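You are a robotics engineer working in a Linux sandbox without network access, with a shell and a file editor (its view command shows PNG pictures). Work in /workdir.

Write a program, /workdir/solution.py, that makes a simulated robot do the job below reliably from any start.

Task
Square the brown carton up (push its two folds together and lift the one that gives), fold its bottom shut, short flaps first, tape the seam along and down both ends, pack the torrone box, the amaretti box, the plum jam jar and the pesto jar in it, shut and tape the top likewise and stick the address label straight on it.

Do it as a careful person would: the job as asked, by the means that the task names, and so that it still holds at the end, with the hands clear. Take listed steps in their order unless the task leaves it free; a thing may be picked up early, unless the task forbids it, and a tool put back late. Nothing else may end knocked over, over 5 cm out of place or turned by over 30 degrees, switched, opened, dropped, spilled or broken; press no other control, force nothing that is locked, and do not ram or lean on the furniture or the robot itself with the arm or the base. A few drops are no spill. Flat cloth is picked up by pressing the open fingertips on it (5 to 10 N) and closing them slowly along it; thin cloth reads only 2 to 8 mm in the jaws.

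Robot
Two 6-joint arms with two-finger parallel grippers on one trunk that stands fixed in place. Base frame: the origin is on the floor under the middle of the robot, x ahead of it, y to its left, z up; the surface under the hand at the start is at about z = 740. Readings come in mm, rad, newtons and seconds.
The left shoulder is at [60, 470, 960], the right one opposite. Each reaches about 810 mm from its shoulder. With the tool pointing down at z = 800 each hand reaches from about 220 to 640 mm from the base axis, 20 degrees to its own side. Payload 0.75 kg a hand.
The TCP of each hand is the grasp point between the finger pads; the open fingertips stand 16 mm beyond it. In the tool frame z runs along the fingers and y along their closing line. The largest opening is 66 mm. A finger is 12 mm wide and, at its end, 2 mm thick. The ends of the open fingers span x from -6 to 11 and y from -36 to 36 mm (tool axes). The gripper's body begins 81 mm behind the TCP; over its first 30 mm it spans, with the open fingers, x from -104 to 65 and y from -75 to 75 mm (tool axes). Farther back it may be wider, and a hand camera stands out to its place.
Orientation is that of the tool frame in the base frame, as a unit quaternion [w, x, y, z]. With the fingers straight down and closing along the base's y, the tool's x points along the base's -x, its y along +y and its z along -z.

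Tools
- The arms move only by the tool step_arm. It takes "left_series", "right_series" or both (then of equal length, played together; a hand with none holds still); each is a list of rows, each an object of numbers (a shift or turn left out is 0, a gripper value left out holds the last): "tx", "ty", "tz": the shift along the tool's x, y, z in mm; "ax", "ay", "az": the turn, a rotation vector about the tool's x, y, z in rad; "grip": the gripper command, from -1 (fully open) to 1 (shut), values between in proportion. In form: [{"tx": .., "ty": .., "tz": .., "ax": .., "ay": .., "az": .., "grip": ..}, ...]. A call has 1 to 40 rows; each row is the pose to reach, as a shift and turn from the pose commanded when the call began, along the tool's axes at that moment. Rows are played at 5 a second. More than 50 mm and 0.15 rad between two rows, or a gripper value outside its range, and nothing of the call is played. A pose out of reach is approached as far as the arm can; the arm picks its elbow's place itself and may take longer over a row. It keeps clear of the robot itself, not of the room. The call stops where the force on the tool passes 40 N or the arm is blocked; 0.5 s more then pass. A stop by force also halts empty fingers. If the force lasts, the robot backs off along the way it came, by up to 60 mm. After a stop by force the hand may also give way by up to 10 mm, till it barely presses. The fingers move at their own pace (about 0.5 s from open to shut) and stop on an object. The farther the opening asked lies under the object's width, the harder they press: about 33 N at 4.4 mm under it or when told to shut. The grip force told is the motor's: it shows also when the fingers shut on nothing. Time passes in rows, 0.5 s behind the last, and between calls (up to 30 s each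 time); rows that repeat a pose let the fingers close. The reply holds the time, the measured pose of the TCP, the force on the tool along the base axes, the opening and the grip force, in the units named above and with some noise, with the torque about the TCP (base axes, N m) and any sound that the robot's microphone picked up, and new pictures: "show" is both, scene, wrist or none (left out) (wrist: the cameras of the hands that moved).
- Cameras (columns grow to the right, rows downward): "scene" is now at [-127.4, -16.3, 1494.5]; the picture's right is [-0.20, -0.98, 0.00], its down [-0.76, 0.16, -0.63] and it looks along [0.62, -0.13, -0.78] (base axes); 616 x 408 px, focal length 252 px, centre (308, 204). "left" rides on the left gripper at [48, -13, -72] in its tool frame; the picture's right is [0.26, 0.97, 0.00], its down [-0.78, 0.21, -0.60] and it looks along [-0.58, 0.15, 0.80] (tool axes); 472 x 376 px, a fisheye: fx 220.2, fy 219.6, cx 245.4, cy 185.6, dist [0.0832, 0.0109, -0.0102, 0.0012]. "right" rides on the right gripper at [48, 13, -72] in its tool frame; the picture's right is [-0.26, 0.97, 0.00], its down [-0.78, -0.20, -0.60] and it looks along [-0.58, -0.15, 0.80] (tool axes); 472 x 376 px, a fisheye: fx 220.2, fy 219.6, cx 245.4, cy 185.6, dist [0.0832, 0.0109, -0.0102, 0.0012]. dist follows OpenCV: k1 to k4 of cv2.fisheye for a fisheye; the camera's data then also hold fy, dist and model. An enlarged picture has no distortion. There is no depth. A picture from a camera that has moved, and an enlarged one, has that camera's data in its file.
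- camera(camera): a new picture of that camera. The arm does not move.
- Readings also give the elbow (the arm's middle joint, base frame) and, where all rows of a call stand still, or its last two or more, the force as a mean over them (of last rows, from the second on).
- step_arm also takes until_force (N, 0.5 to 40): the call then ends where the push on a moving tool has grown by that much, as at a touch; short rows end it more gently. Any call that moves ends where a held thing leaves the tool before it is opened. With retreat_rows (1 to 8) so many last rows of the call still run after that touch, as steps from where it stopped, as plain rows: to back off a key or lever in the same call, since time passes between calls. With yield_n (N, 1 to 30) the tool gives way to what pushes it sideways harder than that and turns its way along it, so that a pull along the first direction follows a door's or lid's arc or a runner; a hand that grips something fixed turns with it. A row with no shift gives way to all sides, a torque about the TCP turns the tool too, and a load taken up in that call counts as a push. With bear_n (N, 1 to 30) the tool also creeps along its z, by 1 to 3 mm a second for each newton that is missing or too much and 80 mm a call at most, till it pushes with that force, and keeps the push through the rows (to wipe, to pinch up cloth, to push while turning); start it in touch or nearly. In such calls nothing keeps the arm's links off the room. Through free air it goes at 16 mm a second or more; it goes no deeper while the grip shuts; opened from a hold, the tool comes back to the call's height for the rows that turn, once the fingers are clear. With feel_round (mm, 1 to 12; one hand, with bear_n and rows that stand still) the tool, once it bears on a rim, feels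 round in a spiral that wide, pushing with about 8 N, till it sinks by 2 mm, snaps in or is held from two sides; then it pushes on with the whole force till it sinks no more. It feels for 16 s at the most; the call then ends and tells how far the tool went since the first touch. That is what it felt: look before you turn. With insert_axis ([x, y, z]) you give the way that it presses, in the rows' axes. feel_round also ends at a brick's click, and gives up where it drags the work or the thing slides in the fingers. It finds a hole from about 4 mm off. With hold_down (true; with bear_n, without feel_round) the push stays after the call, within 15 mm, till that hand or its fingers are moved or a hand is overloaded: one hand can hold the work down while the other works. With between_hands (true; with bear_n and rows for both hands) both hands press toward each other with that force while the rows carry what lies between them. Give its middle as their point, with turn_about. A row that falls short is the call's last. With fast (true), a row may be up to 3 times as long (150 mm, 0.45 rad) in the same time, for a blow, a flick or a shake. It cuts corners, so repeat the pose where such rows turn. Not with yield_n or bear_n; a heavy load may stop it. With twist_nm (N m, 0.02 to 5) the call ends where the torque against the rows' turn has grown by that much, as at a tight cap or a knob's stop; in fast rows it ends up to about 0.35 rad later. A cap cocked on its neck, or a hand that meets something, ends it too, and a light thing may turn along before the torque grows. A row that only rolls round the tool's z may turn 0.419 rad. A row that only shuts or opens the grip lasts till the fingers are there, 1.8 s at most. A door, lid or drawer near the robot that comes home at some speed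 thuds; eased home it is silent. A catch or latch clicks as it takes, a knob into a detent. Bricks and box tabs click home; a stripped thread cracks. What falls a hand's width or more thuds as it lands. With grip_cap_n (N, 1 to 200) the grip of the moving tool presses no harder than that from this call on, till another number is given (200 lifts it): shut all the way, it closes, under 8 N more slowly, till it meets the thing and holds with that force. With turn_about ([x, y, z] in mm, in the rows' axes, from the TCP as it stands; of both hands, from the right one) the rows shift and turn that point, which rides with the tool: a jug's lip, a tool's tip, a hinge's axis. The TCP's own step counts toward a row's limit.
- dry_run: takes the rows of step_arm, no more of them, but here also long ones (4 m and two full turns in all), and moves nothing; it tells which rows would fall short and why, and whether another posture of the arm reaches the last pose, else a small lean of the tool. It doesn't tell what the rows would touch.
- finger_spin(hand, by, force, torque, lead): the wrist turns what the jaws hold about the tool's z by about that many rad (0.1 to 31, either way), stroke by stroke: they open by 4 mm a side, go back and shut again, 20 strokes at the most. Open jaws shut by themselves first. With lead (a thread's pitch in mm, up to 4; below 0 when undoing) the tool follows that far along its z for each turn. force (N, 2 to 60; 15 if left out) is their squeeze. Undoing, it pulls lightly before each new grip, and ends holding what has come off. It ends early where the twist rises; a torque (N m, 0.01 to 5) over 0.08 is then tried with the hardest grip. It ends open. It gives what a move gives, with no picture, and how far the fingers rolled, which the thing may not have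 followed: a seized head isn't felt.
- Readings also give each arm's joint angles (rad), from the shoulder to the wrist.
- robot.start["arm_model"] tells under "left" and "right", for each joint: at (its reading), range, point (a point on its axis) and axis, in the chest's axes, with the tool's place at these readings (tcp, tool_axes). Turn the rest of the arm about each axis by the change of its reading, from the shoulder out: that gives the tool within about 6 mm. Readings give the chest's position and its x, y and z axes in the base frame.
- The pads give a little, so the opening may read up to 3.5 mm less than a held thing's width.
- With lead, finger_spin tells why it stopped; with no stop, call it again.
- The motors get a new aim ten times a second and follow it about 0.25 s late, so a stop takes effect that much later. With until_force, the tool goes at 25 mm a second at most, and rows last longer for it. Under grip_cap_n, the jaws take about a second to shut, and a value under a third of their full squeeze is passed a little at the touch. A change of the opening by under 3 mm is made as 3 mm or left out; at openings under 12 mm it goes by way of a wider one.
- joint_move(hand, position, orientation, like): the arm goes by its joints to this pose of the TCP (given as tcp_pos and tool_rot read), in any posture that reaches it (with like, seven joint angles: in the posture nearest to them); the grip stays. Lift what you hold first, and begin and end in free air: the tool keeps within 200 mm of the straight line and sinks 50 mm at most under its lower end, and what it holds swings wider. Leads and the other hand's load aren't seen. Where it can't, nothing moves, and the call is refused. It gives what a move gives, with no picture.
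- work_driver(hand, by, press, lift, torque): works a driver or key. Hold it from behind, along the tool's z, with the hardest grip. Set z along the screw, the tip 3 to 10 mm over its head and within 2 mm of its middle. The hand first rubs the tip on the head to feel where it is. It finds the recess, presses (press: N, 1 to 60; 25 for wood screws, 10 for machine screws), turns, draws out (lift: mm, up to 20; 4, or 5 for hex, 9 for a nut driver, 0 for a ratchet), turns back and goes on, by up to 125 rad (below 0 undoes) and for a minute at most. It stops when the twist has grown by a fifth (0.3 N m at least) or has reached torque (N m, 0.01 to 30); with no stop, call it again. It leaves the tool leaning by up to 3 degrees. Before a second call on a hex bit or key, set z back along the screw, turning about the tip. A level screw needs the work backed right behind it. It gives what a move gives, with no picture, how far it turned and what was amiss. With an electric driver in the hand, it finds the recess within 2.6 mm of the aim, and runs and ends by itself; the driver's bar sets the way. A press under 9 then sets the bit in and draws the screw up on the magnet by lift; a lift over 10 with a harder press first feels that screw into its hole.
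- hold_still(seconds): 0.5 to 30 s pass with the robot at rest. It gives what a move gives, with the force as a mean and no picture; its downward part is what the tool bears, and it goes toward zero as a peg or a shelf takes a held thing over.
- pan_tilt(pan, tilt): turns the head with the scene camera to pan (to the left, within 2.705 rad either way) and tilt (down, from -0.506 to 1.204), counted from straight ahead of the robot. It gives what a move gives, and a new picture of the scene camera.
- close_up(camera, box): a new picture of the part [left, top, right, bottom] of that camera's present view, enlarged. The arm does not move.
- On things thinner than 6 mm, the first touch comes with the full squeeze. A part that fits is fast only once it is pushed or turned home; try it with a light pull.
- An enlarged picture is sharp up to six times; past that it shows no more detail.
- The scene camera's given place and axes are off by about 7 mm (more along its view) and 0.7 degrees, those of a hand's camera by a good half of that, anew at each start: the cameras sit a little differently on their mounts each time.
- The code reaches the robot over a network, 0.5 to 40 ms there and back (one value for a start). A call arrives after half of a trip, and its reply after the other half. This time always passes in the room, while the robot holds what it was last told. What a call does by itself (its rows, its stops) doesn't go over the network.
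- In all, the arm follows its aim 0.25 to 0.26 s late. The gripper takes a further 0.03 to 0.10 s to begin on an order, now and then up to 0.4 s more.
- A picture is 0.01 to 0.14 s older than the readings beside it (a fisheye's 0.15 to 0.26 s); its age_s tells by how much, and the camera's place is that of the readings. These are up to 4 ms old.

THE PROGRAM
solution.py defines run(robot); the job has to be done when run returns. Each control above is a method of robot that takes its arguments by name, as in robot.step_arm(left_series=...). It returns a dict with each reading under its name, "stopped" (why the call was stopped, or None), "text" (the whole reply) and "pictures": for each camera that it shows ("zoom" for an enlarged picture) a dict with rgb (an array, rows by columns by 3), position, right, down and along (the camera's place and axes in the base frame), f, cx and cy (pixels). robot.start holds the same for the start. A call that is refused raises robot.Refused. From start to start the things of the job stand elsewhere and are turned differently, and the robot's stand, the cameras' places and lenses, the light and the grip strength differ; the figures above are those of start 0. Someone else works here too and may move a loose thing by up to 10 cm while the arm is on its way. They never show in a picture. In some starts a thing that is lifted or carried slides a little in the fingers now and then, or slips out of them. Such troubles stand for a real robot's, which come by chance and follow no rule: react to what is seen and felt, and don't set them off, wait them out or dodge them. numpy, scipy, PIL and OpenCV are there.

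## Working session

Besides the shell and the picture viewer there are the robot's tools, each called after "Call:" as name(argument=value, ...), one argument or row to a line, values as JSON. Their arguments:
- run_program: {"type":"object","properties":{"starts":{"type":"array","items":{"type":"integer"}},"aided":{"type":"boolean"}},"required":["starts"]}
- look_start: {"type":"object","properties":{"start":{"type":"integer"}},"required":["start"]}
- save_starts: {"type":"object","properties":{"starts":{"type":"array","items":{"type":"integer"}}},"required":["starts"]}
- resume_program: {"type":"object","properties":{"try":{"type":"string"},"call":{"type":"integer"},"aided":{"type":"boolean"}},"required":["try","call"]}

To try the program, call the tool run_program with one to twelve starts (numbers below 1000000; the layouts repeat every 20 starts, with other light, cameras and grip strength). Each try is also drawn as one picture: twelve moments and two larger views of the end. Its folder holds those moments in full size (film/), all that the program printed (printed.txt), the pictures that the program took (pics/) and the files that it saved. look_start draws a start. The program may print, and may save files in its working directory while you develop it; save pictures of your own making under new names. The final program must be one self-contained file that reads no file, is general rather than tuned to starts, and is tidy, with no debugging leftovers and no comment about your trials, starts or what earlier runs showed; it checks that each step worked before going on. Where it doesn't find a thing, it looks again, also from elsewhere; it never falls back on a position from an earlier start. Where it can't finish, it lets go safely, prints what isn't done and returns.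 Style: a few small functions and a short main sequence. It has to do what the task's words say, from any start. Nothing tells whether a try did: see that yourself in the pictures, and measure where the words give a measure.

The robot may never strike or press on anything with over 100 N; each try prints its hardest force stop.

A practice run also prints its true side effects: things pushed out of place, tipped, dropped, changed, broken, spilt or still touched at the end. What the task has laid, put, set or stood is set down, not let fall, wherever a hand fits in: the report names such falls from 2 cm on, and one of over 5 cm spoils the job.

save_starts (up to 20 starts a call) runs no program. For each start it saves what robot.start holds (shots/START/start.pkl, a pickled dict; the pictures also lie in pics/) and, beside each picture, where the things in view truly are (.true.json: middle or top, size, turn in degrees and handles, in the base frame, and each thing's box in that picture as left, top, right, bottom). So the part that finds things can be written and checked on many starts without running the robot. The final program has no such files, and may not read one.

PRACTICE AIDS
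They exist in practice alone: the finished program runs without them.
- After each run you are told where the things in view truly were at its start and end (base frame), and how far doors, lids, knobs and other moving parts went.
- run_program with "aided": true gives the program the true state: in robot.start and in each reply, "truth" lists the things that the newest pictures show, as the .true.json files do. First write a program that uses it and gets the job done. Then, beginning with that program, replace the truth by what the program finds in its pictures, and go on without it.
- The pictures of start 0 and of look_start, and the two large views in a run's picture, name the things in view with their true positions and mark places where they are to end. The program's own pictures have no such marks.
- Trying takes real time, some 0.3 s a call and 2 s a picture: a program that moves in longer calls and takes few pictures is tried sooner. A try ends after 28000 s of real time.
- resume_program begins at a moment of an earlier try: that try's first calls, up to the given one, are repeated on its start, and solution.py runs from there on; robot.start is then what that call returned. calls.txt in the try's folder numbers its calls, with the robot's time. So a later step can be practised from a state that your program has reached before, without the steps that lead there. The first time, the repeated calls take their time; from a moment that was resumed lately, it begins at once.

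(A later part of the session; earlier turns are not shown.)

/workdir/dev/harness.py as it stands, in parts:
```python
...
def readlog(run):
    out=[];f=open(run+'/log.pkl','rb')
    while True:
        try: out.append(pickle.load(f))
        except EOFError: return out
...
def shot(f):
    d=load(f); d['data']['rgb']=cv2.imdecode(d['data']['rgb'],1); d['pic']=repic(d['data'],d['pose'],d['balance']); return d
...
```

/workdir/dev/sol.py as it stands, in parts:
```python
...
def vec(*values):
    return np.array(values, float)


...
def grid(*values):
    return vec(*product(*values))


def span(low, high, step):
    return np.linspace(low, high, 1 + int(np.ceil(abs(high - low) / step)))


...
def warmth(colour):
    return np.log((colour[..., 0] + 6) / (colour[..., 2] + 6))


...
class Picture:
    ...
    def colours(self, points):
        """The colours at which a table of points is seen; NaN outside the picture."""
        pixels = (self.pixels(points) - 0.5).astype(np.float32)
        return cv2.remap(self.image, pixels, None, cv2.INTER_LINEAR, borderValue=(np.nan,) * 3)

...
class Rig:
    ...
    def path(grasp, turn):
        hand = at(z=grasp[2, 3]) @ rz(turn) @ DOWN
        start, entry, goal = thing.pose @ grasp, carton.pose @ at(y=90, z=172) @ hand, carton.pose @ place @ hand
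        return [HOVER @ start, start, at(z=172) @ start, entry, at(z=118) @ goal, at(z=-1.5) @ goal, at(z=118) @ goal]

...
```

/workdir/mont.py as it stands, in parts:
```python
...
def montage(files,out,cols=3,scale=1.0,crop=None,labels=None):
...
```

```bash
cd /workdir; cat src/p8.py src/p9.py; cat dev/harness.py; cat solution.py
```

```text
# ------------------------------------------------------------------------------------------------ goods and tools

HOVER = at(z=75)


def surface_points(parts, step=22):
    return np.concatenate([apply(pose, grid(*(span(-size, size, step) for size in half))) for pose, half, _ in parts])


def work_points(rig):
    """Points that the carton and the hands will pass before the goods are packed."""
    flats = [blend(rig.carton.pose, rig.opening_place, share) for share in span(0, 1, 0.34)]
    room = [block(flat, (-140, 140), (-278, 118), (10, 10)) for flat in flats]
    room.append(block(rig.packing_place, (-155, 155), (-200, 190), (20, 20)))
    hands = []
    for side in (-1, 1):
        hands += [on_flat(flat, side) for flat in flats]
        hands += [at_fold(rig.opening_place, side, 135 if side > 0 else -300, 5)]
        hands += [clasp(axis, side, gap) for gap in (107, 150)
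                  for axis in (rig.opening_place @ at(z=110), turning_goal(rig) @ ry(180))]
    return np.concatenate([surface_points(room), *(apply(hand, hand_points(60)) for hand in hands)])


def carrying(rig, thing, grasp, goal):
    """The way of the hand that takes the thing to the goal, as low as the other things allow."""
    start = thing.pose
    own = apply(inv(start), surface_points(thing.solid(thing.x), 28))
    for height in (2, 12) if thing is rig.gun else (14, 50, 78, 95):
        way = [at(z=height) @ blend(start, goal, share) for share in span(0, 1, 0.1)]
        if gaps(np.concatenate([apply(pose, own) for pose in way]), rig.solids(thing)).min() > 8:
            break
    return [HOVER @ start @ grasp, start @ grasp, way[0] @ grasp, way[-1] @ grasp, at(z=-1.5) @ goal @ grasp,
            HOVER @ goal @ grasp]


def roomiest(rig, arm, paths, *spared):
    """The first path along which the arm has enough room, or else the one with the most; and that room."""
    best = -np.inf, None
    for path in paths:
        best = max(best, (rig.room({arm: path}, *spared), path), key=lambda option: option[0])
        if best[0] > 14:
            break
    return best


def take(rig, arm, thing, path):
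    """Takes hold of the thing at the second pose of the path, after a last look from the first."""
    before = thing.pose
    rig.grip([arm], thing.opening)
    rig.travel({arm: path})
    check(rig.look_near(thing, thing.x, arm) and near_enough(thing.pose, before, 15, 10), f'the {thing.name} was moved')
    grasp = thing.pose @ inv(before) @ path[1]
    rig.reach({arm: [at(z=45) @ grasp]})
    rig.reach({arm: [grasp]}, speed=70)
    rig.grip([arm], 0, thing.squeeze)
    check(abs(arm.width + 1 - thing.thickness) < 4.5, f'the {thing.name} is not in the fingers')
    arm.held, arm.load = thing, apply(inv(arm.pose), surface_points(thing.solid(thing.x), 40))
    return grasp


def release(rig, arm, width):
    arm.held, arm.load, arm.mass = None, np.zeros((0, 3)), 0.0
    rig.grip([arm], width)


def carry(rig, arm, thing, path):
    """Takes the thing up and sets it down again at the last pose but one."""
    grasp = take(rig, arm, thing, path)
    arm.mass = 0 if thing is rig.gun else thing.mass
    rig.play({arm: [at(z=path[2][2, 3] - path[1][2, 3]) @ grasp]}, speed=90)
    rig.reach({arm: path[3:-2]}, speed=130)
    check(arm.width > thing.thickness - 6, f'the {thing.name} slipped out')
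    rig.reach({arm: [at(z=min(8, path[-3][2, 3] - path[-2][2, 3])) @ path[-2]]}, speed=90)
    rig.play({arm: [path[-2]]}, speed=25, touch=True)
    check(arm.width > thing.thickness - 6, f'the {thing.name} slipped out')
    release(rig, arm, min(66, thing.thickness + 10))
    rig.play({arm: [path[-1]]}, speed=110)


def move_to(rig, arm, thing, goals):
    """Moves the thing to the first of the goals that the hand can take it to."""
    for goal in goals:
        room, path = roomiest(rig, arm, (carrying(rig, thing, grasp, goal) for grasp in thing.grasps(False)), thing)
        if room > -8:
            carry(rig, arm, thing, path)
            thing.put(goal)
            check(rig.look_near(thing, thing.x, arm), f'the {thing.name} is not where it was set down')
            return
    raise Trouble(f'the {thing.name} cannot be moved out of the way')


def waits_well(rig, arm, thing, x, busy, margin):
    """Whether the thing would be on the table there, out of the way and easy to take up."""
    parts, (near, right, left) = thing.solid(x), rig.edges
    points = corners(parts)
    return (points[:, 0].min() > near - 20 + margin and right + margin < points[:, 1].min()
            and points[:, 1].max() < left - 1.5 * margin and gaps(busy, parts).min() > margin
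            and gaps(surface_points(parts), rig.solids(thing)).min() > 2 * margin
            and any(rig.room({arm: [at(z=175) @ spot(*x) @ grasp, spot(*x) @ grasp]}, thing) > margin
                    for grasp in thing.grasps(True)))


def set_aside(rig, thing):
    """Moves a thing out of the way of the work, if it lies there."""
    arm, busy = rig.right if thing is rig.gun else rig.left, work_points(rig)
    rig.find(thing)
    if waits_well(rig, arm, thing, thing.x, busy, 6):
        return
    if thing is rig.gun:
        places = sorted(grid(span(430, 550, 30), span(-860, -520, 20), (0, 15)), key=lambda x: norm(x - thing.x))
    else:
        places = sorted(grid(span(250, 580, 15), span(190, 460, 15), [0] if isinstance(thing, Jar) else (0, 90)),
                        key=lambda x: -x[1] - 0.3 * x[0])
    move_to(rig, arm, thing, (spot(*x) for x in places if waits_well(rig, arm, thing, x, busy, 14)))


def pack(rig, thing, place):
    """Sets the thing down at a place in the carton; the fingers close along the seam."""
    arm, carton = rig.left, rig.carton

    def path(grasp, turn):
        hand = at(z=grasp[2, 3]) @ rz(turn) @ DOWN
        start, entry, goal = thing.pose @ grasp, carton.pose @ at(y=90, z=172) @ hand, carton.pose @ place @ hand
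        return [HOVER @ start, start, at(z=172) @ start, entry, at(z=118) @ goal, at(z=-1.5) @ goal, at(z=118) @ goal]

    rig.find(thing)
    rig.find(carton)
    room, way = roomiest(rig, arm, (path(*choice) for choice in product(thing.grasps(True), (0, 180))), thing, carton)
    check(room > -8, f'the hand cannot take the {thing.name} into the carton')
    carry(rig, arm, thing, way)
    thing.x = None
    rig.play({arm: [way[3], at(y=140) @ way[3]]})


def push_along(rig, start, end):
    """Pushes a packed box toward the left end with the shut fingers."""
    arm, way = rig.left, [rig.carton.pose @ at(y=y, z=z) @ DOWN for y, z in ((start, 175), (start, 29), (end, 29))]
    rig.grip([arm], 0)
    rig.travel({arm: way})
    rig.reach({arm: way[:2]}, speed=120)
    rig.play({arm: way[2:]}, speed=40, touch=True)
    rig.play({arm: [at(y=-10) @ way[2], way[0], at(y=150) @ way[0]]})


# ------------------------------------------------------------------------------------------------ tape and label

UPRIGHT_GUN = axes((0, 0, -1), (0, -1, 0), (-1, 0, 0))
DROOP = 36


def lid_of(carton, place=None):
    """The middle of the shut carton's upper face."""
    return (carton.pose if place is None else place) @ inv(carton.pose) @ carton.middle(carton.x) @ at(z=LONG_WALL + CARD / 2)


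def gun_in_hand(droop):
    return inv(rx(180)) @ ry(droop) @ inv(HANDLE)


def rolled(lid, y, z, lean):
    """The gun with its roller at this point over the seam, and its handle leaning ahead."""
    return lid @ at(0, y, z) @ rx(-lean) @ UPRIGHT_GUN


def tape_stroke(lid):
    """The gun's poses: to the right end; up it and along the seam; on and down the left end; cutting; away."""
    end = LENGTH / 2 + CARD
    legs = ([(-end - 70, 30, -55), (-end - 35, -52, -70)],
            [(-end + 3, -52, -70), (-end + 3, -8, -70), (-end + 1, 0, -50), (-end + 8, 3, -25), (-end + 40, 3, -10),
             (-15, 3, 0)],
            [(end - 30, 3, 10), (end - 2, 3, 25), (end + 1, -4, 48), (end - 3, -16, 66), (end - 3, -52, 66)],
            [(end + 2, -52, 40)], [(end + 45, -45, 40), (end + 45, 50, 30)])
    return [[rolled(lid, *point) for point in leg] for leg in legs]


def holding_flaps(lid, z):
    return lid @ at(0, 80, z) @ rx(-38) @ rz(-90) @ DOWN


def holding_side(lid, z):
    return lid @ at(64, 85, z) @ ry(38) @ rx(-34) @ DOWN


def gun_rise(rig, place, angles):
    """The way of the hand while the gun at this place tips over its nose."""
    frame, nose = rig.gun.frame(np.r_[place[:2, 3], yaw_of(place)]), at(10, 0, -29)
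    return [at(*(frame @ nose @ ry(angle) @ inv(nose) @ HANDLE)[:3, 3]) @ rz(yaw_of(place)) @ rx(180) for angle in angles]


def load_gun(rig, in_hand):
    rig.gun.in_hand, rig.right.mass = in_hand, rig.gun.mass
    rig.right.load = surface_points(Gun.red_parts(in_hand) + Gun.dull_parts(in_hand), 55)


def take_gun(rig):
    """Lifts the gun by its handle, and lets it hang till the fingers hold it."""
    arm, gun = rig.right, rig.gun
    rig.find(gun)
    rise = gun_rise(rig, gun.pose, span(0, 50, 10))
    take(rig, arm, gun, [HOVER @ rise[0], *rise])
    rig.play({arm: gun_rise(rig, gun.pose, span(10, 50, 10))}, speed=60, touch=True)
    rig.play({arm: [at(z=70) @ arm.aim]}, speed=60)
    load_gun(rig, gun_in_hand(DROOP))


def measure_gun(rig):
    """Finds how the gun sits in the hand."""
    arm, gun, before = rig.right, rig.gun, rig.gun.in_hand

    def in_hand(x):
        return before @ HANDLE @ at(*x[:3]) @ turned(*x[3:]) @ inv(HANDLE)

    check(arm.width > gun.thickness - 6, 'the tape gun slipped out')
    frame = arm.pose @ before
    pictures = [rig.hand_view(arm), rig.zoom(corners(Gun.red_parts(frame)), 40)]
    x, share = fit(lambda x: Gun.red_parts(arm.pose @ in_hand(x)), np.zeros(6), vec(4, 1, 4, 0.5, 5, 1), pictures,
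                   gun.style, arm.parts()[:-3] + Gun.dull_parts(frame), (20, 12, 6, 3, 2))
    check(share > 0.3, 'the tape gun is not as it should be in the hand')
    load_gun(rig, in_hand(x))


def lay_gun_down(rig):
    arm, gun = rig.right, rig.gun
    way = gun_rise(rig, gun.pose, span(50, 0, 10))
    rig.travel({arm: [at(z=60) @ way[0], *way]})
    rig.reach({arm: way[:1]}, speed=100)
    rig.play({arm: [*way[1:], at(z=-2) @ way[-1]]}, speed=50, touch=True)
    release(rig, arm, gun.opening)
    rig.play({arm: [HOVER @ way[-1]]}, speed=110)
    rig.rest(arm)


def tape_seam(rig):
    """Runs the gun up the right end, along the seam and down the left end, while the left hand holds the carton."""
    carton, left, right = rig.carton, rig.left, rig.right

    def stroke():
        return [[pose @ inv(rig.gun.in_hand) for pose in leg] for leg in tape_stroke(lid_of(carton))]

    shift_carton(rig, rig.taping_place)
    take_gun(rig)
    rig.travel({right: sum(stroke(), [])})
    measure_gun(rig)
    rig.grip([left], 66)
    rig.travel({left: [holding_flaps(lid_of(carton), z) for z in (95, -16)]})
    check(rig.find(carton) < 15, 'the carton was moved')
    rig.reach({left: [holding_flaps(lid_of(carton), 70)]})
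    rig.play({left: [holding_flaps(lid_of(carton), -16)]}, speed=50, touch=True)
    carton.x[4:] = 90
    rig.find(carton)
    check(min(carton.x[4:]) > 82, 'the flaps are not shut')
    lid, (come, first, second, cut, leave) = lid_of(carton), stroke()
    rig.reach({right: come})
    rig.play({right: first}, speed=30, turn=20, touch=True)
    rig.play({left: [holding_flaps(lid, 35)]})
    rig.grip([left], 0)
    rig.reach({left: [holding_side(lid, 25)]})
    rig.play({left: [holding_side(lid, -12)]}, speed=50, touch=True)
    rig.play({right: second + cut}, speed=30, turn=20, touch=True)
    rig.play({right: leave}, speed=90)
    rig.play({left: [holding_side(lid, 25), at(40, 120, 90) @ holding_side(lid, 25)]})
    rig.rest(left)
    lay_gun_down(rig)


def pinching(pose, pitch):
    """A hand that points along the pose's x axis, this much downward, with one finger above the other."""
    return pose @ ry(pitch) @ axes((0, -1, 0), (0, 0, -1), (1, 0, 0))


def take_label(rig):
    arm, label = rig.left, rig.label

    def way(*points):
        return [pinching(label.pose @ at(x - 41, 0, LABEL_HEIGHT + z), 12) for x, z in points]

    rig.find(label)
    rig.grip([arm], 24)
    rig.travel({arm: way((-32, 110), (-30, 0), (0, 0), (0, 25), (-30, 160))})
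    check(rig.find(label) < 15, 'the label was moved')
    rig.reach({arm: way((-30, 0))})
    rig.reach({arm: way((0, 0))}, speed=50)
    rig.grip([arm], 0)
    rig.play({arm: way((0, 25), (-30, 160))}, speed=60)


def stick_label(rig):
    """Lays the label on a long flap from its free end on, and presses it down."""
    carton, left, right = rig.carton, rig.left, rig.right

    def laying(*points):
        return [pinching(lid_of(carton) @ at(42, y, z) @ rz(-90), pitch) for y, z, pitch in points]

    def pressing(y, z):
        return lid_of(carton) @ at(42, y, z) @ rx(15) @ SIDEWAYS

    take_label(rig)
    rig.grip([right], 36)
    rig.travel({left: laying((25, 110, 20), (41, 5, 28), (120, 80, 28)),
                right: [pressing(-150, 110), pressing(-45, -6), pressing(45, -6)]})
    rig.find(carton)
    rig.reach({left: laying((25, 75, 20))})
    rig.reach({left: laying((30, 45, 24))}, speed=30)
    rig.reach({left: laying((41, 6, 28))}, speed=30)
    rig.reach({right: [pressing(-40, 20)]})
    rig.play({right: [pressing(-40, -7)]}, speed=40, touch=True)
    rig.grip([left], 10)
    rig.play({left: laying((41, 9, 28), (85, 12, 28))}, speed=30)
    rig.play({left: laying((160, 80, 28))})
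    for y in (-18, 4, 26, 48):
        rig.play({right: [at(z=17) @ right.aim, pressing(y, 10), pressing(y, -7)]}, speed=50, touch=True)
    rig.play({right: [pressing(48, 40), pressing(-100, 120)]})
    rig.rest()


def put_gun_back(rig):
    gun, home = rig.gun, rig.gun_home
    if gaps(surface_points(gun.solid(np.r_[home[:2, 3], yaw_of(home)])), rig.carton.solid(rig.carton.x)).min() < 40:
        shift_carton(rig, rig.packing_place)
    rig.find(gun)
    if not near_enough(gun.pose, home, 20, 10):
        move_to(rig, rig.right, gun, (home @ rz(turn) for turn in (0, 8, -8)))
    check(near_enough(gun.pose, home, 25, 15), 'the tape gun is not back in its place')
    rig.rest()


# ---------------------------------------------------------------------------------------------------------- the job

def back_off(rig):
    for arm in rig.arms:
        rig.play({arm: [at(z=40) @ arm.pose @ at(z=-40)]})
    rig.rest()


def insist(rig, step, *arguments):
    for _ in range(3):
        try:
            return step(rig, *arguments)
        except Trouble:
            back_off(rig)
    return step(rig, *arguments)


def job(rig):
    """The steps in their order. In the carton the low boxes go to the ends, where the short flaps dip in."""
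    torrone, amaretti, plum, pesto = rig.goods
    return [('survey the table', survey),
            *((f'make room from the {thing.name}', set_aside, thing) for thing in (rig.gun, *rig.goods)),
            ('slide the flat carton clear', slide_flat),
            ('square the carton up', square_up),
            ('stand it on its head', stand_on_head),
            ('fold the short bottom flaps', fold_short_flaps),
            ('fold the long bottom flaps', fold_long_flaps),
            ('tape the bottom', tape_seam),
            ('turn the carton upright', turn_upright),
            ('spread the top flaps', spread_flaps),
            ('pack the torrone box', pack, torrone, at(0, -53, 7)),
            ('pack the amaretti box', pack, amaretti, at(0, 50, 7)),
            ('push it to the end', push_along, 8, 48),
            ('pack the plum jam jar', pack, plum, at(38, 9, 3.5)),
            ('pack the pesto jar', pack, pesto, at(-38, 9, 3.5)),
            ('fold the short top flaps', fold_short_flaps),
            ('fold the long top flaps', fold_long_flaps),
            ('tape the top', tape_seam),
            ('stick the label on', stick_label),
            ('put the tape gun back', put_gun_back)]


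def run(robot):
    rig = Rig(robot)
    steps = job(rig)
    for done, (_, step, *arguments) in enumerate(steps):
        try:
            insist(rig, step, *arguments)
        except Trouble as trouble:
            print(f'Stopped, as {trouble}. Not done: ' + '; '.join(name for name, *_ in steps[done:]) + '.')
            return
    print('The carton is packed, taped and labelled.')
"""dev wrapper round sol.py: logs calls, pictures and checkpoints; can begin at a checkpoint"""
import sys,os,pickle,shutil,traceback,time,glob,numpy as np,cv2
sys.path.insert(0,'/workdir/dev')
import sol
np.set_printoptions(precision=1,suppress=True,linewidth=220)
def say(*a):
    with open('say.txt','a') as f: print(*a,file=f)
class Log:
    def __init__(s,robot,n=0):
        s.r=robot; s.start=robot.start; s.Refused=robot.Refused; s.f=open('log.pkl','wb'); s.n=n; s.T={}; s.fresh=[]; s.t=0; s.put('start',{},robot.start)
    def put(s,name,kw,r):
        d={k:v for k,v in r.items() if k!='pictures'}; s.t=r.get('time',s.t)
        if r.get('pictures'):
            s.fresh=[]
            for t in r.get('truth',[]): k=t['name'].replace('brown carton','C'); s.T[k]=t; s.fresh.append(k)
        if r.get('stopped'): say('  !! stopped',s.n,r['stopped'])
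        for k in r:
            if 'sound' in k or 'reach' in k: say('  !',s.n,k,str(r[k])[:150])
        pickle.dump((s.n,name,kw,d),s.f); s.f.flush()
    def __getattr__(s,name):
        def call(**kw):
            try: r=getattr(s.r,name)(**kw)
            except s.Refused as e: say('  !! refused',s.n,name,str(e)[:200]); raise
            s.n+=1; s.put(name,kw,r); return r
        return call
def readlog(run):
    out=[];f=open(run+'/log.pkl','rb')
    while True:
        try: out.append(pickle.load(f))
        except EOFError: return out
class Pack(pickle.Pickler):
    def persistent_id(s,o): return 'robot' if isinstance(o,Log) else None
    def reducer_override(s,o):
        if isinstance(o,sol.Style): return type(None),()
        if isinstance(o,sol.Picture): return repic,(o.data,o.pose,o.balance)
        return NotImplemented
def repic(data,pose,balance): p=sol.Picture(data,np.eye(4),balance); p.pose=pose; return p
class Unpack(pickle.Unpickler):
    def find_class(s,m,n):
        if m=='sol' and not hasattr(sol,n): return sol.Thing
        return super().find_class(m,n)
    def persistent_load(s,k): return s.robot
def load(f,robot=None):
    u=Unpack(open(f,'rb')); u.robot=robot; d=u.load(); rig=d['rig']
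    class R: start=pickle.load(open('/workdir/shots/0/start.pkl','rb'))
    new=sol.Rig(R)
    for k,v in new.__dict__.items():
        if k not in rig.__dict__: setattr(rig,k,v)
        for a,b in zip(*(([v],[getattr(rig,k)]) if not isinstance(v,(list,tuple)) else (v,getattr(rig,k)))):
            if isinstance(a,(sol.Thing,sol.Arm)):
                for kk,vv in a.__dict__.items(): b.__dict__.setdefault(kk,vv)
    return d
def dump(f,**d): Pack(open(f,'wb')).dump(d)
def wrap(owner,name,after=None,before=None):
    f=getattr(owner,name)
    def g(*a,**k):
        if before: before(*a,**k)
        r=f(*a,**k)
        if after: after(r,*a,**k)
        return r
    g.__name__=name; setattr(owner,name,g)
def mark(rig,tag):
    """a checkpoint that resume_program can begin from"""
    rig.wait(0.5); dump(f'ck_{tag}.pkl',rig=rig,n=rig.robot.n); say(f'== {tag} call {rig.robot.n} t {rig.robot.t:.0f} real {time.time()-T0:.0f}')
T0=time.time()
def begin(robot,ck=None):
    shutil.copy('/workdir/dev/sol.py','sol_used.py'); os.makedirs('shots',exist_ok=True); L=Log(robot)
    if ck: d=load(glob.glob(f"/workdir/runs/{ck[0]}*/ck_{ck[1]}.pkl")[0],L); rig=d['rig']; L.n=d['n']
    else: rig=sol.Rig(L)
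    def keep(p,rig,camera,data,fix):
        p.data['n']=L.n; d=dict(data); d['rgb']=cv2.imencode('.png',data['rgb'])[1]; hv=rig.head_view; rig.head_view=None
        dump(f'shots/{L.n:04d}.pkl',rig=rig,camera=camera,data=d,pose=p.pose,balance=p.balance,T={k:L.T[k] for k in L.fresh}); rig.head_view=hv
    if 'FAKE' not in os.environ: wrap(sol.Rig,'picture',keep)
    return rig
def shot(f):
    d=load(f); d['data']['rgb']=cv2.imdecode(d['data']['rgb'],1); d['pic']=repic(d['data'],d['pose'],d['balance']); return d
def overlay(pic,parts,col=(255,0,0),im=None,k=1,hidden=()):
    if im is None: im=cv2.resize(pic.data['rgb'],None,fx=k,fy=k,interpolation=cv2.INTER_CUBIC)
    for u in pic.pixels(sol.outline(parts,pic.eye,4,hidden).points): cv2.circle(im,tuple(np.clip((u*k-.5)*16,-1e5,1e5).astype(int)),10,col,-1,cv2.LINE_AA,4)
    return im
def true_of(th,T):
    """the true x of a thing as far as the truth list gives it"""
    from sol import vec,rz,apply,norm,wrapped
    if isinstance(th,sol.Carton):
        if 'C' not in T: return None
        c,yaw=vec(*T['C']['centre']),T['C']['yaw']+90
        if th.stance=='lying': return np.r_[c[:2],yaw]
        yaw=wrapped(yaw-th.x[2],180)+th.x[2]; return min((np.r_[c[:2]+s*apply(rz(yaw),(81.7,0,0))[:2],yaw] for s in(1,-1)),key=lambda x:norm(x-th.x[:3]))
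    if isinstance(th,sol.Gun):
        t=T.get('red tape gun'); return t and np.r_[apply(sol.at(*t['centre'])@rz(t['yaw']),(37.5,8.5,0))[:2],t['yaw']]
    if isinstance(th,sol.Label):
        t=T.get('address label'); return t and np.r_[t['centre'][:2],wrapped(t['yaw']+90-th.x[2],180)+th.x[2]]
    t=T.get(th.name)
    if isinstance(th,sol.Box) and t: return np.r_[t['centre'][:2],th.x[2] if isinstance(th,sol.Jar) else wrapped(t['yaw']-th.x[2],180)+th.x[2]]
def joints_of(T):
    ab=lambda n:''.join({'back':'k','bottom':'B'}.get(w,w[0]) for w in n.split()[1:-1])
    return ' '.join(f"{ab(n)}{t['now']:.0f}" for n,t in sorted(T.items()) if 'now' in t and abs(t['now'])>2.5)
def I(x): return '['+' '.join(f'{v:.0f}' for v in x)+']'
def watch(verbose=2):
    share=[0]; wrap(sol,'fit',lambda r,*a,**k:share.__setitem__(0,r[1]))
    def after(ok,rig,th,x,pic):
        L=rig.robot; T={k:L.T[k] for k in L.fresh}; t=true_of(th,T) if ok else None; e=None if t is None else th.x[:3]-t
        if not ok or verbose>1 or isinstance(th,sol.Carton) and th.stance!='lying' and verbose or e is not None and np.abs(e).max()>3.5:
            say(f"   {L.n} {'hand' if pic.data.get('model')=='fisheye' else 'head'} {th.name[:7]} {'' if ok else 'MISS '}{share[0]:.2f}",I(th.x if ok else x),'' if e is None else 'err'+I(e),joints_of(T) if isinstance(th,sol.Carton) else '')
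    wrap(sol.Rig,'measure',after)
    wrap(sol,'back_off',before=lambda rig:say('   RETRY',rig.robot.n,repr(sys.exc_info()[1])[8:100],' '.join(f'{f.name}:{f.lineno}' for f in traceback.extract_tb(sys.exc_info()[2])[1:-1])))
def drive(robot,first=0,last=99,ck=None,retry=False,verbose=2,setup=None):
    """runs the steps first..last of the job, from the checkpoint after step first-1 of run ck"""
    rig=begin(robot,ck and (ck,str(first-1))); watch(verbose); setup and setup(rig)
    for k,(name,step,*a) in list(enumerate(sol.job(rig)))[first:last+1]:
        try: sol.insist(rig,step,*a) if retry else step(rig,*a)
        except Exception as e:
            say(f'FAIL {k} {name}: {e!r} call {rig.robot.n} @'+' '.join(f'{f.name}:{f.lineno}' for f in traceback.extract_tb(e.__traceback__)[1:])); rig.overview(); break
        mark(rig,str(k))
    return rig
import sys; sys.path.insert(0,'/workdir/dev')
from harness import *
def run(robot): drive(robot,0,10)
```

```bash
cd /workdir; cat mont.py last.sh build.sh kin.sh dev/ed.py; ls runs | tail -8; cat > /tmp/a.py <<'E'
import sys; sys.path.insert(0,'/workdir/dev')
from harness import *
for run,a in(('057_start6',189),('057_start18',177),('057_start19',153)):
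    print(run)
    for n,name,kw,d in readlog('/workdir/runs/'+run):
        if n>=a: print(n,name,{k:v for k,v in kw.items() if 'series' not in k and k not in('like','orientation','position')},len(kw.get('left_series',[])),d.get('left_tcp_pos'),d.get('left_gripper_width'),d.get('left_finger_force'),d.get('left_wrist_force'))
E
python3 /tmp/a.py
```

```text
import sys
from PIL import Image, ImageDraw
def montage(files,out,cols=3,scale=1.0,crop=None,labels=None):
    ims=[Image.open(f).convert('RGB') if isinstance(f,str) else f for f in files]
    if crop: ims=[i.crop(crop) for i in ims]
    ims=[i.resize((int(i.width*scale),int(i.height*scale)),Image.LANCZOS) for i in ims]
    w=max(i.width for i in ims);h=max(i.height for i in ims)
    rows=(len(ims)+cols-1)//cols
    M=Image.new('RGB',(w*cols,h*rows))
    d=ImageDraw.Draw(M)
    for k,i in enumerate(ims):
        M.paste(i,((k%cols)*w,(k//cols)*h))
        t=labels[k] if labels else (files[k].split('/')[-1][:-4] if isinstance(files[k],str) else str(k))
        d.rectangle([(k%cols)*w,(k//cols)*h,(k%cols)*w+6*len(t)+4,(k//cols)*h+12],fill=(0,0,0))
        d.text(((k%cols)*w+2,(k//cols)*h),t,fill=(255,255,0))
    M.save(out)
if __name__=='__main__':
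    import argparse
    a=argparse.ArgumentParser();a.add_argument('f',nargs='+');a.add_argument('-o',default='v/m.png');a.add_argument('-c',type=int,default=3);a.add_argument('-s',type=float,default=1.0);a.add_argument('--crop')
    a=a.parse_args()
    montage(a.f,a.o,a.c,a.s,tuple(map(int,a.crop.split(','))) if a.crop else None)
#!/bin/bash
# prints the log of the newest run and makes a montage of its close-ups: last.sh cols scale [pattern]
rm -f /workdir/v/a.png
R=$(ls -d /workdir/runs/*/ | sort | tail -1); echo $R; cat $R/say.txt 2>/dev/null | cut -c1-260; tail -5 $R/printed.txt | cut -c1-300
F=$(ls $R/pics/*.png | grep -v -e /000_ -e scene | grep -e "${3:-png}"); [ -n "$F" ] && python3 /workdir/mont.py $F -c ${1:-3} -s ${2:-0.75} -o /workdir/v/a.png
#!/bin/bash
cd /workdir; cat src/p*.py > dev/sol.py; python3 -m py_compile dev/sol.py
#!/bin/bash
cd /workdir; ./build.sh; cd dev; (python3 kin.py 1 2 3 6 9 > /tmp/s1 2>&1 & python3 kin.py 11 12 16 18 19 > /tmp/s2 2>&1; wait); cat /tmp/s1 /tmp/s2 | cut -c1-400
def sub(f,a,b,n=1):
    f=f if '/' in f else f'/workdir/src/{f}.py'; s=open(f).read(); assert a in s,(f,a); assert n==0 or s.count(a)==1,('ambiguous',f,a); open(f,'w').write(s.replace(a,b))
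def cut(f,a,b,new):
    """replaces from the start of a up to the start of b (None: the end)"""
    f=f if '/' in f else f'/workdir/src/{f}.py'; s=open(f).read(); i=s.index(a); j=len(s) if b is None else s.index(b,i+1); open(f,'w').write(s[:i]+new+s[j:])
056_start19
056_start2
056_start3
056_start6
056_start9
057_start18
057_start19
057_start6
057_start6
189 step_arm {'grip_cap_n': 200} 1 [317.9, 442.3, 873.2] 63.5 0.1 [0.0, -0.2, -3.6]
190 joint_move {'hand': 'left'} 0 [395.2, 79.4, 874.2] 63.5 0.0 [-6.1, 6.9, -0.5]
191 camera {'camera': 'left'} 0 None None None None
192 step_arm {} 1 [397.3, 79.1, 843.7] 63.5 0.2 [0.5, -1.8, 1.4]
193 step_arm {} 4 [398.1, 78.5, 797.9] 63.5 0.1 [1.0, -0.6, 2.7]
194 step_arm {'grip_cap_n': 15} 1 [398.4, 79.2, 797.1] 48.4 14.1 [-1.0, 0.7, 3.1]
195 camera {'camera': 'scene'} 0 None None None None
057_start18
177 step_arm {} 1 [525.8, 108.5, 842.6] 65.1 0.2 [12.3, -9.6, -2.2]
178 step_arm {} 1 [525.3, 107.2, 845.8] 65.1 0.1 [4.7, -2.9, 1.5]
179 step_arm {} 1 [524.4, 106.7, 842.1] 65.1 0.1 [0.9, 0.9, 1.3]
180 step_arm {} 4 [523.6, 107.2, 795.0] 65.1 0.1 [0.8, -0.9, 2.0]
181 step_arm {} 1 [524.3, 107.0, 793.6] 65.1 0.0 [-3.3, 2.5, 0.7]
182 step_arm {} 1 [524.1, 106.8, 794.1] 65.1 0.0 [6.3, -4.2, -2.4]
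183 step_arm {'grip_cap_n': 15} 1 [523.1, 107.1, 794.8] 47.7 13.6 [4.0, -2.8, -0.6]
184 camera {'camera': 'scene'} 0 None None None None
057_start19
153 close_up {'camera': 'scene', 'box': [207, 189, 309, 257]} 0 None None None None
154 step_arm {'grip_cap_n': 200} 1 [587.3, 455.8, 856.6] 66.1 0.0 [6.7, 0.6, -2.5]
155 joint_move {'hand': 'left'} 0 [390.1, 87.2, 850.3] 66.1 0.0 [6.1, -7.8, -1.4]
156 camera {'camera': 'left'} 0 None None None None
157 step_arm {} 1 [388.3, 87.4, 820.6] 66.1 0.1 [1.5, -0.3, 2.2]
158 step_arm {} 1 [387.5, 86.1, 818.2] 66.1 0.1 [-4.8, 6.5, 1.0]
159 step_arm {} 1 [387.5, 86.0, 818.1] 65.7 0.1 [5.5, -6.5, -1.7]
160 step_arm {} 4 [378.7, 75.2, 789.9] 64.2 0.0 [-7.6, 3.5, 21.2]
161 step_arm {} 2 [378.9, 74.5, 790.9] 65.7 0.0 [-2.4, 1.6, 3.3]
162 camera {'camera': 'scene'} 0 None None None None
```

```bash
cd /workdir; ls runs/057_start19 runs/057_start19/pics | tail -22; cat > /tmp/a.py <<'E'
import sys; sys.path.insert(0,'/workdir/dev')
from harness import *
import json
L=readlog('/workdir/runs/057_start19')
for n,name,kw,d in L:
    if n in(155,159,160,161): print(n,d['left_tool_rot'],d['left_joint angles'])
T=L[0][3]['truth']
for t in T: print({k:v for k,v in t.items() if k in('name','centre','size','yaw','top')})
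E
python3 /tmp/a.py; python3 mont.py $(ls runs/057_start19/pics/*.png | tail -2) -c 2 -s 1.3 -o v/a.png
```

```text
123_scene.json
123_scene.png
124_scene.json
124_scene.png
126_zoom.json
126_zoom.png
129_right.json
129_right.png
147_right.json
147_right.png
150_zoom.json
150_zoom.png
153_left.json
153_left.png
172_left.json
172_left.png
175_zoom.json
175_zoom.png
178_left.json
178_left.png
185_scene.json
185_scene.png
155 [0.005, 0.69, 0.723, -0.015] [0.848, 0.637, 0.0, 1.332, 0.031, 1.161, -0.689]
159 [0.005, 0.694, 0.719, -0.015] [0.853, 0.682, 0.0, 1.363, 0.031, 1.084, -0.698]
160 [0.013, 0.703, 0.711, -0.016] [0.88, 0.73, 0.0, 1.382, 0.035, 1.002, -0.7]
161 [0.013, 0.7, 0.714, -0.017] [0.881, 0.73, 0.0, 1.379, 0.035, 1.004, -0.689]
{'name': 'brown carton', 'centre': [386.0, -151.0, 742.0], 'size': [230.0, 111.0, 4.0], 'yaw': -124.0}
{'name': 'torrone box', 'centre': [296.0, 94.0, 755.0], 'size': [130.0, 45.0, 30.0], 'yaw': -91.0}
{'name': 'brown carton inside', 'top': [345.0, -124.0, 823.0], 'size': [218.0, 148.0], 'yaw': -124.0}
{'name': 'amaretti box', 'centre': [393.0, 90.0, 758.0], 'size': [110.0, 55.0, 36.0], 'yaw': -89.0}
{'name': 'plum jam jar', 'centre': [262.0, 219.0, 770.0], 'size': [54.0, 54.0, 60.0], 'yaw': -55.0}
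{'name': 'pesto jar', 'centre': [380.0, 220.0, 770.0], 'size': [54.0, 54.0, 60.0], 'yaw': -88.0}
{'name': 'address label', 'centre': [490.0, 82.0, 815.0], 'size': [76.0, 114.0, 0.0], 'yaw': -77.0}
{'name': 'brown carton left wall', 'centre': [405.0, -122.0, 748.0]}
{'name': 'brown carton left top flap', 'centre': [482.0, -174.0, 748.0]}
{'name': 'brown carton front top flap', 'centre': [466.0, -205.0, 742.0]}
{'name': 'brown carton back wall', 'centre': [297.0, -284.0, 751.0]}
{'name': 'brown carton left bottom flap', 'centre': [329.0, -71.0, 748.0]}
{'name': 'brown carton front bottom flap', 'centre': [306.0, -98.0, 742.0]}
{'name': 'brown carton back top flap', 'centre': [377.0, -338.0, 751.0]}
{'name': 'brown carton back bottom flap', 'centre': [217.0, -231.0, 751.0]}
{'name': 'label feeder', 'centre': [515.0, 88.0, 777.0], 'size': [120.0, 118.0, 75.0], 'yaw': -77.0}
```

View /workdir/v/a.png

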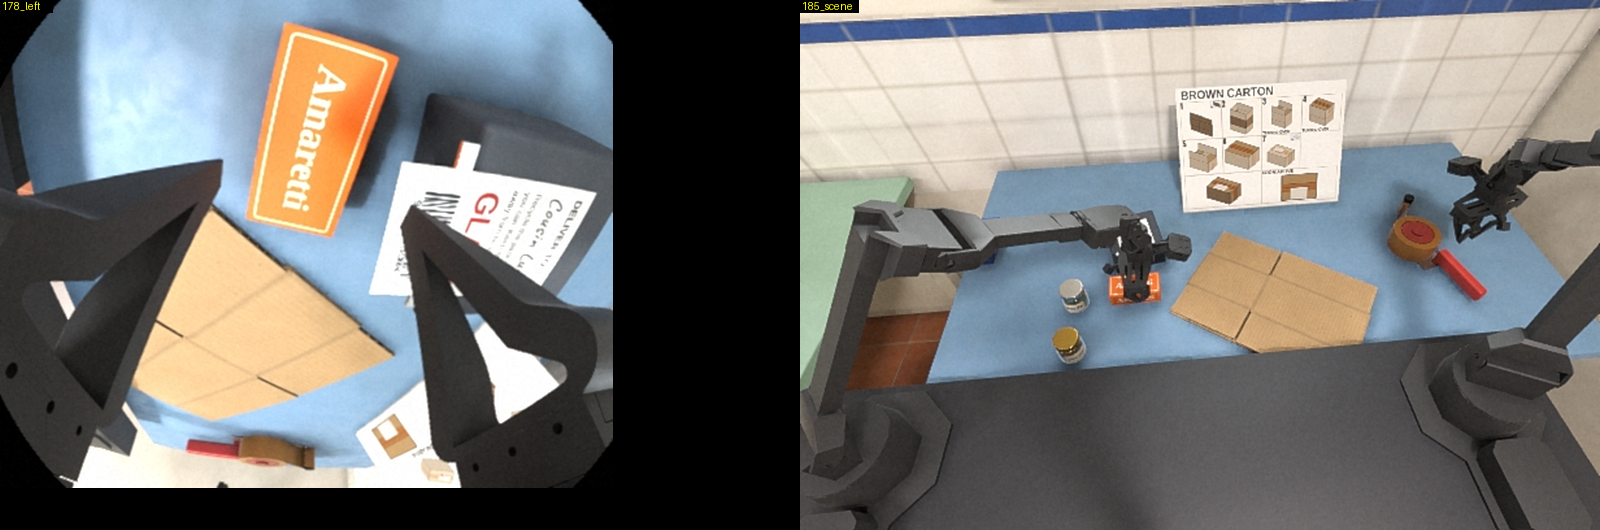

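```bash
cd /workdir; cat > /tmp/a.py <<'E'
import sys; sys.path.insert(0,'/workdir/dev'); sys.path.insert(0,'/workdir')
from harness import *
from sol import *
from mont import montage
from PIL import Image
ims=[]
for run,ns in(('057_start6',(103,105)),('057_start18',(102,104)),('057_start19',(104,106))):
    for n in ns:
        d=shot(f'/workdir/runs/{run}/shots/{n:04d}.pkl'); ims.append(Image.fromarray(d['data']['rgb']))
        for k in('plum jam jar','pesto jar'):
            if k in d['T']:
                c=d['pic'].colours(vec(*d['T'][k]['centre'])+(0,0,30)+grid(span(-14,14,4),span(-14,14,4),[0])[None])[0]
                if np.isfinite(c).all(): print(run,n,k,np.median(c,0),np.percentile(warmth(c),[10,50,90])*100)
montage(ims,'/workdir/v/a.png',3,0.6)
E
python3 /tmp/a.py
```

```text
057_start6 103 pesto jar [196.3 202.7 198.8] [-3.7 -1.4  0.6]
057_start6 105 plum jam jar [249.  254.4 257.8] [-3.8 -3.5  0.4]
057_start18 102 pesto jar [255.8 256.4 247.1] [3.1 3.4 3.7]
057_start18 104 plum jam jar [255.7 256.5 207.9] [11.4 19.4 30.8]
057_start19 104 pesto jar [176.4 169.4 153.7] [ 9.3 13.4 15. ]
057_start19 106 plum jam jar [165.9 130.1  54.4] [100.2 104.4 107.1]
```

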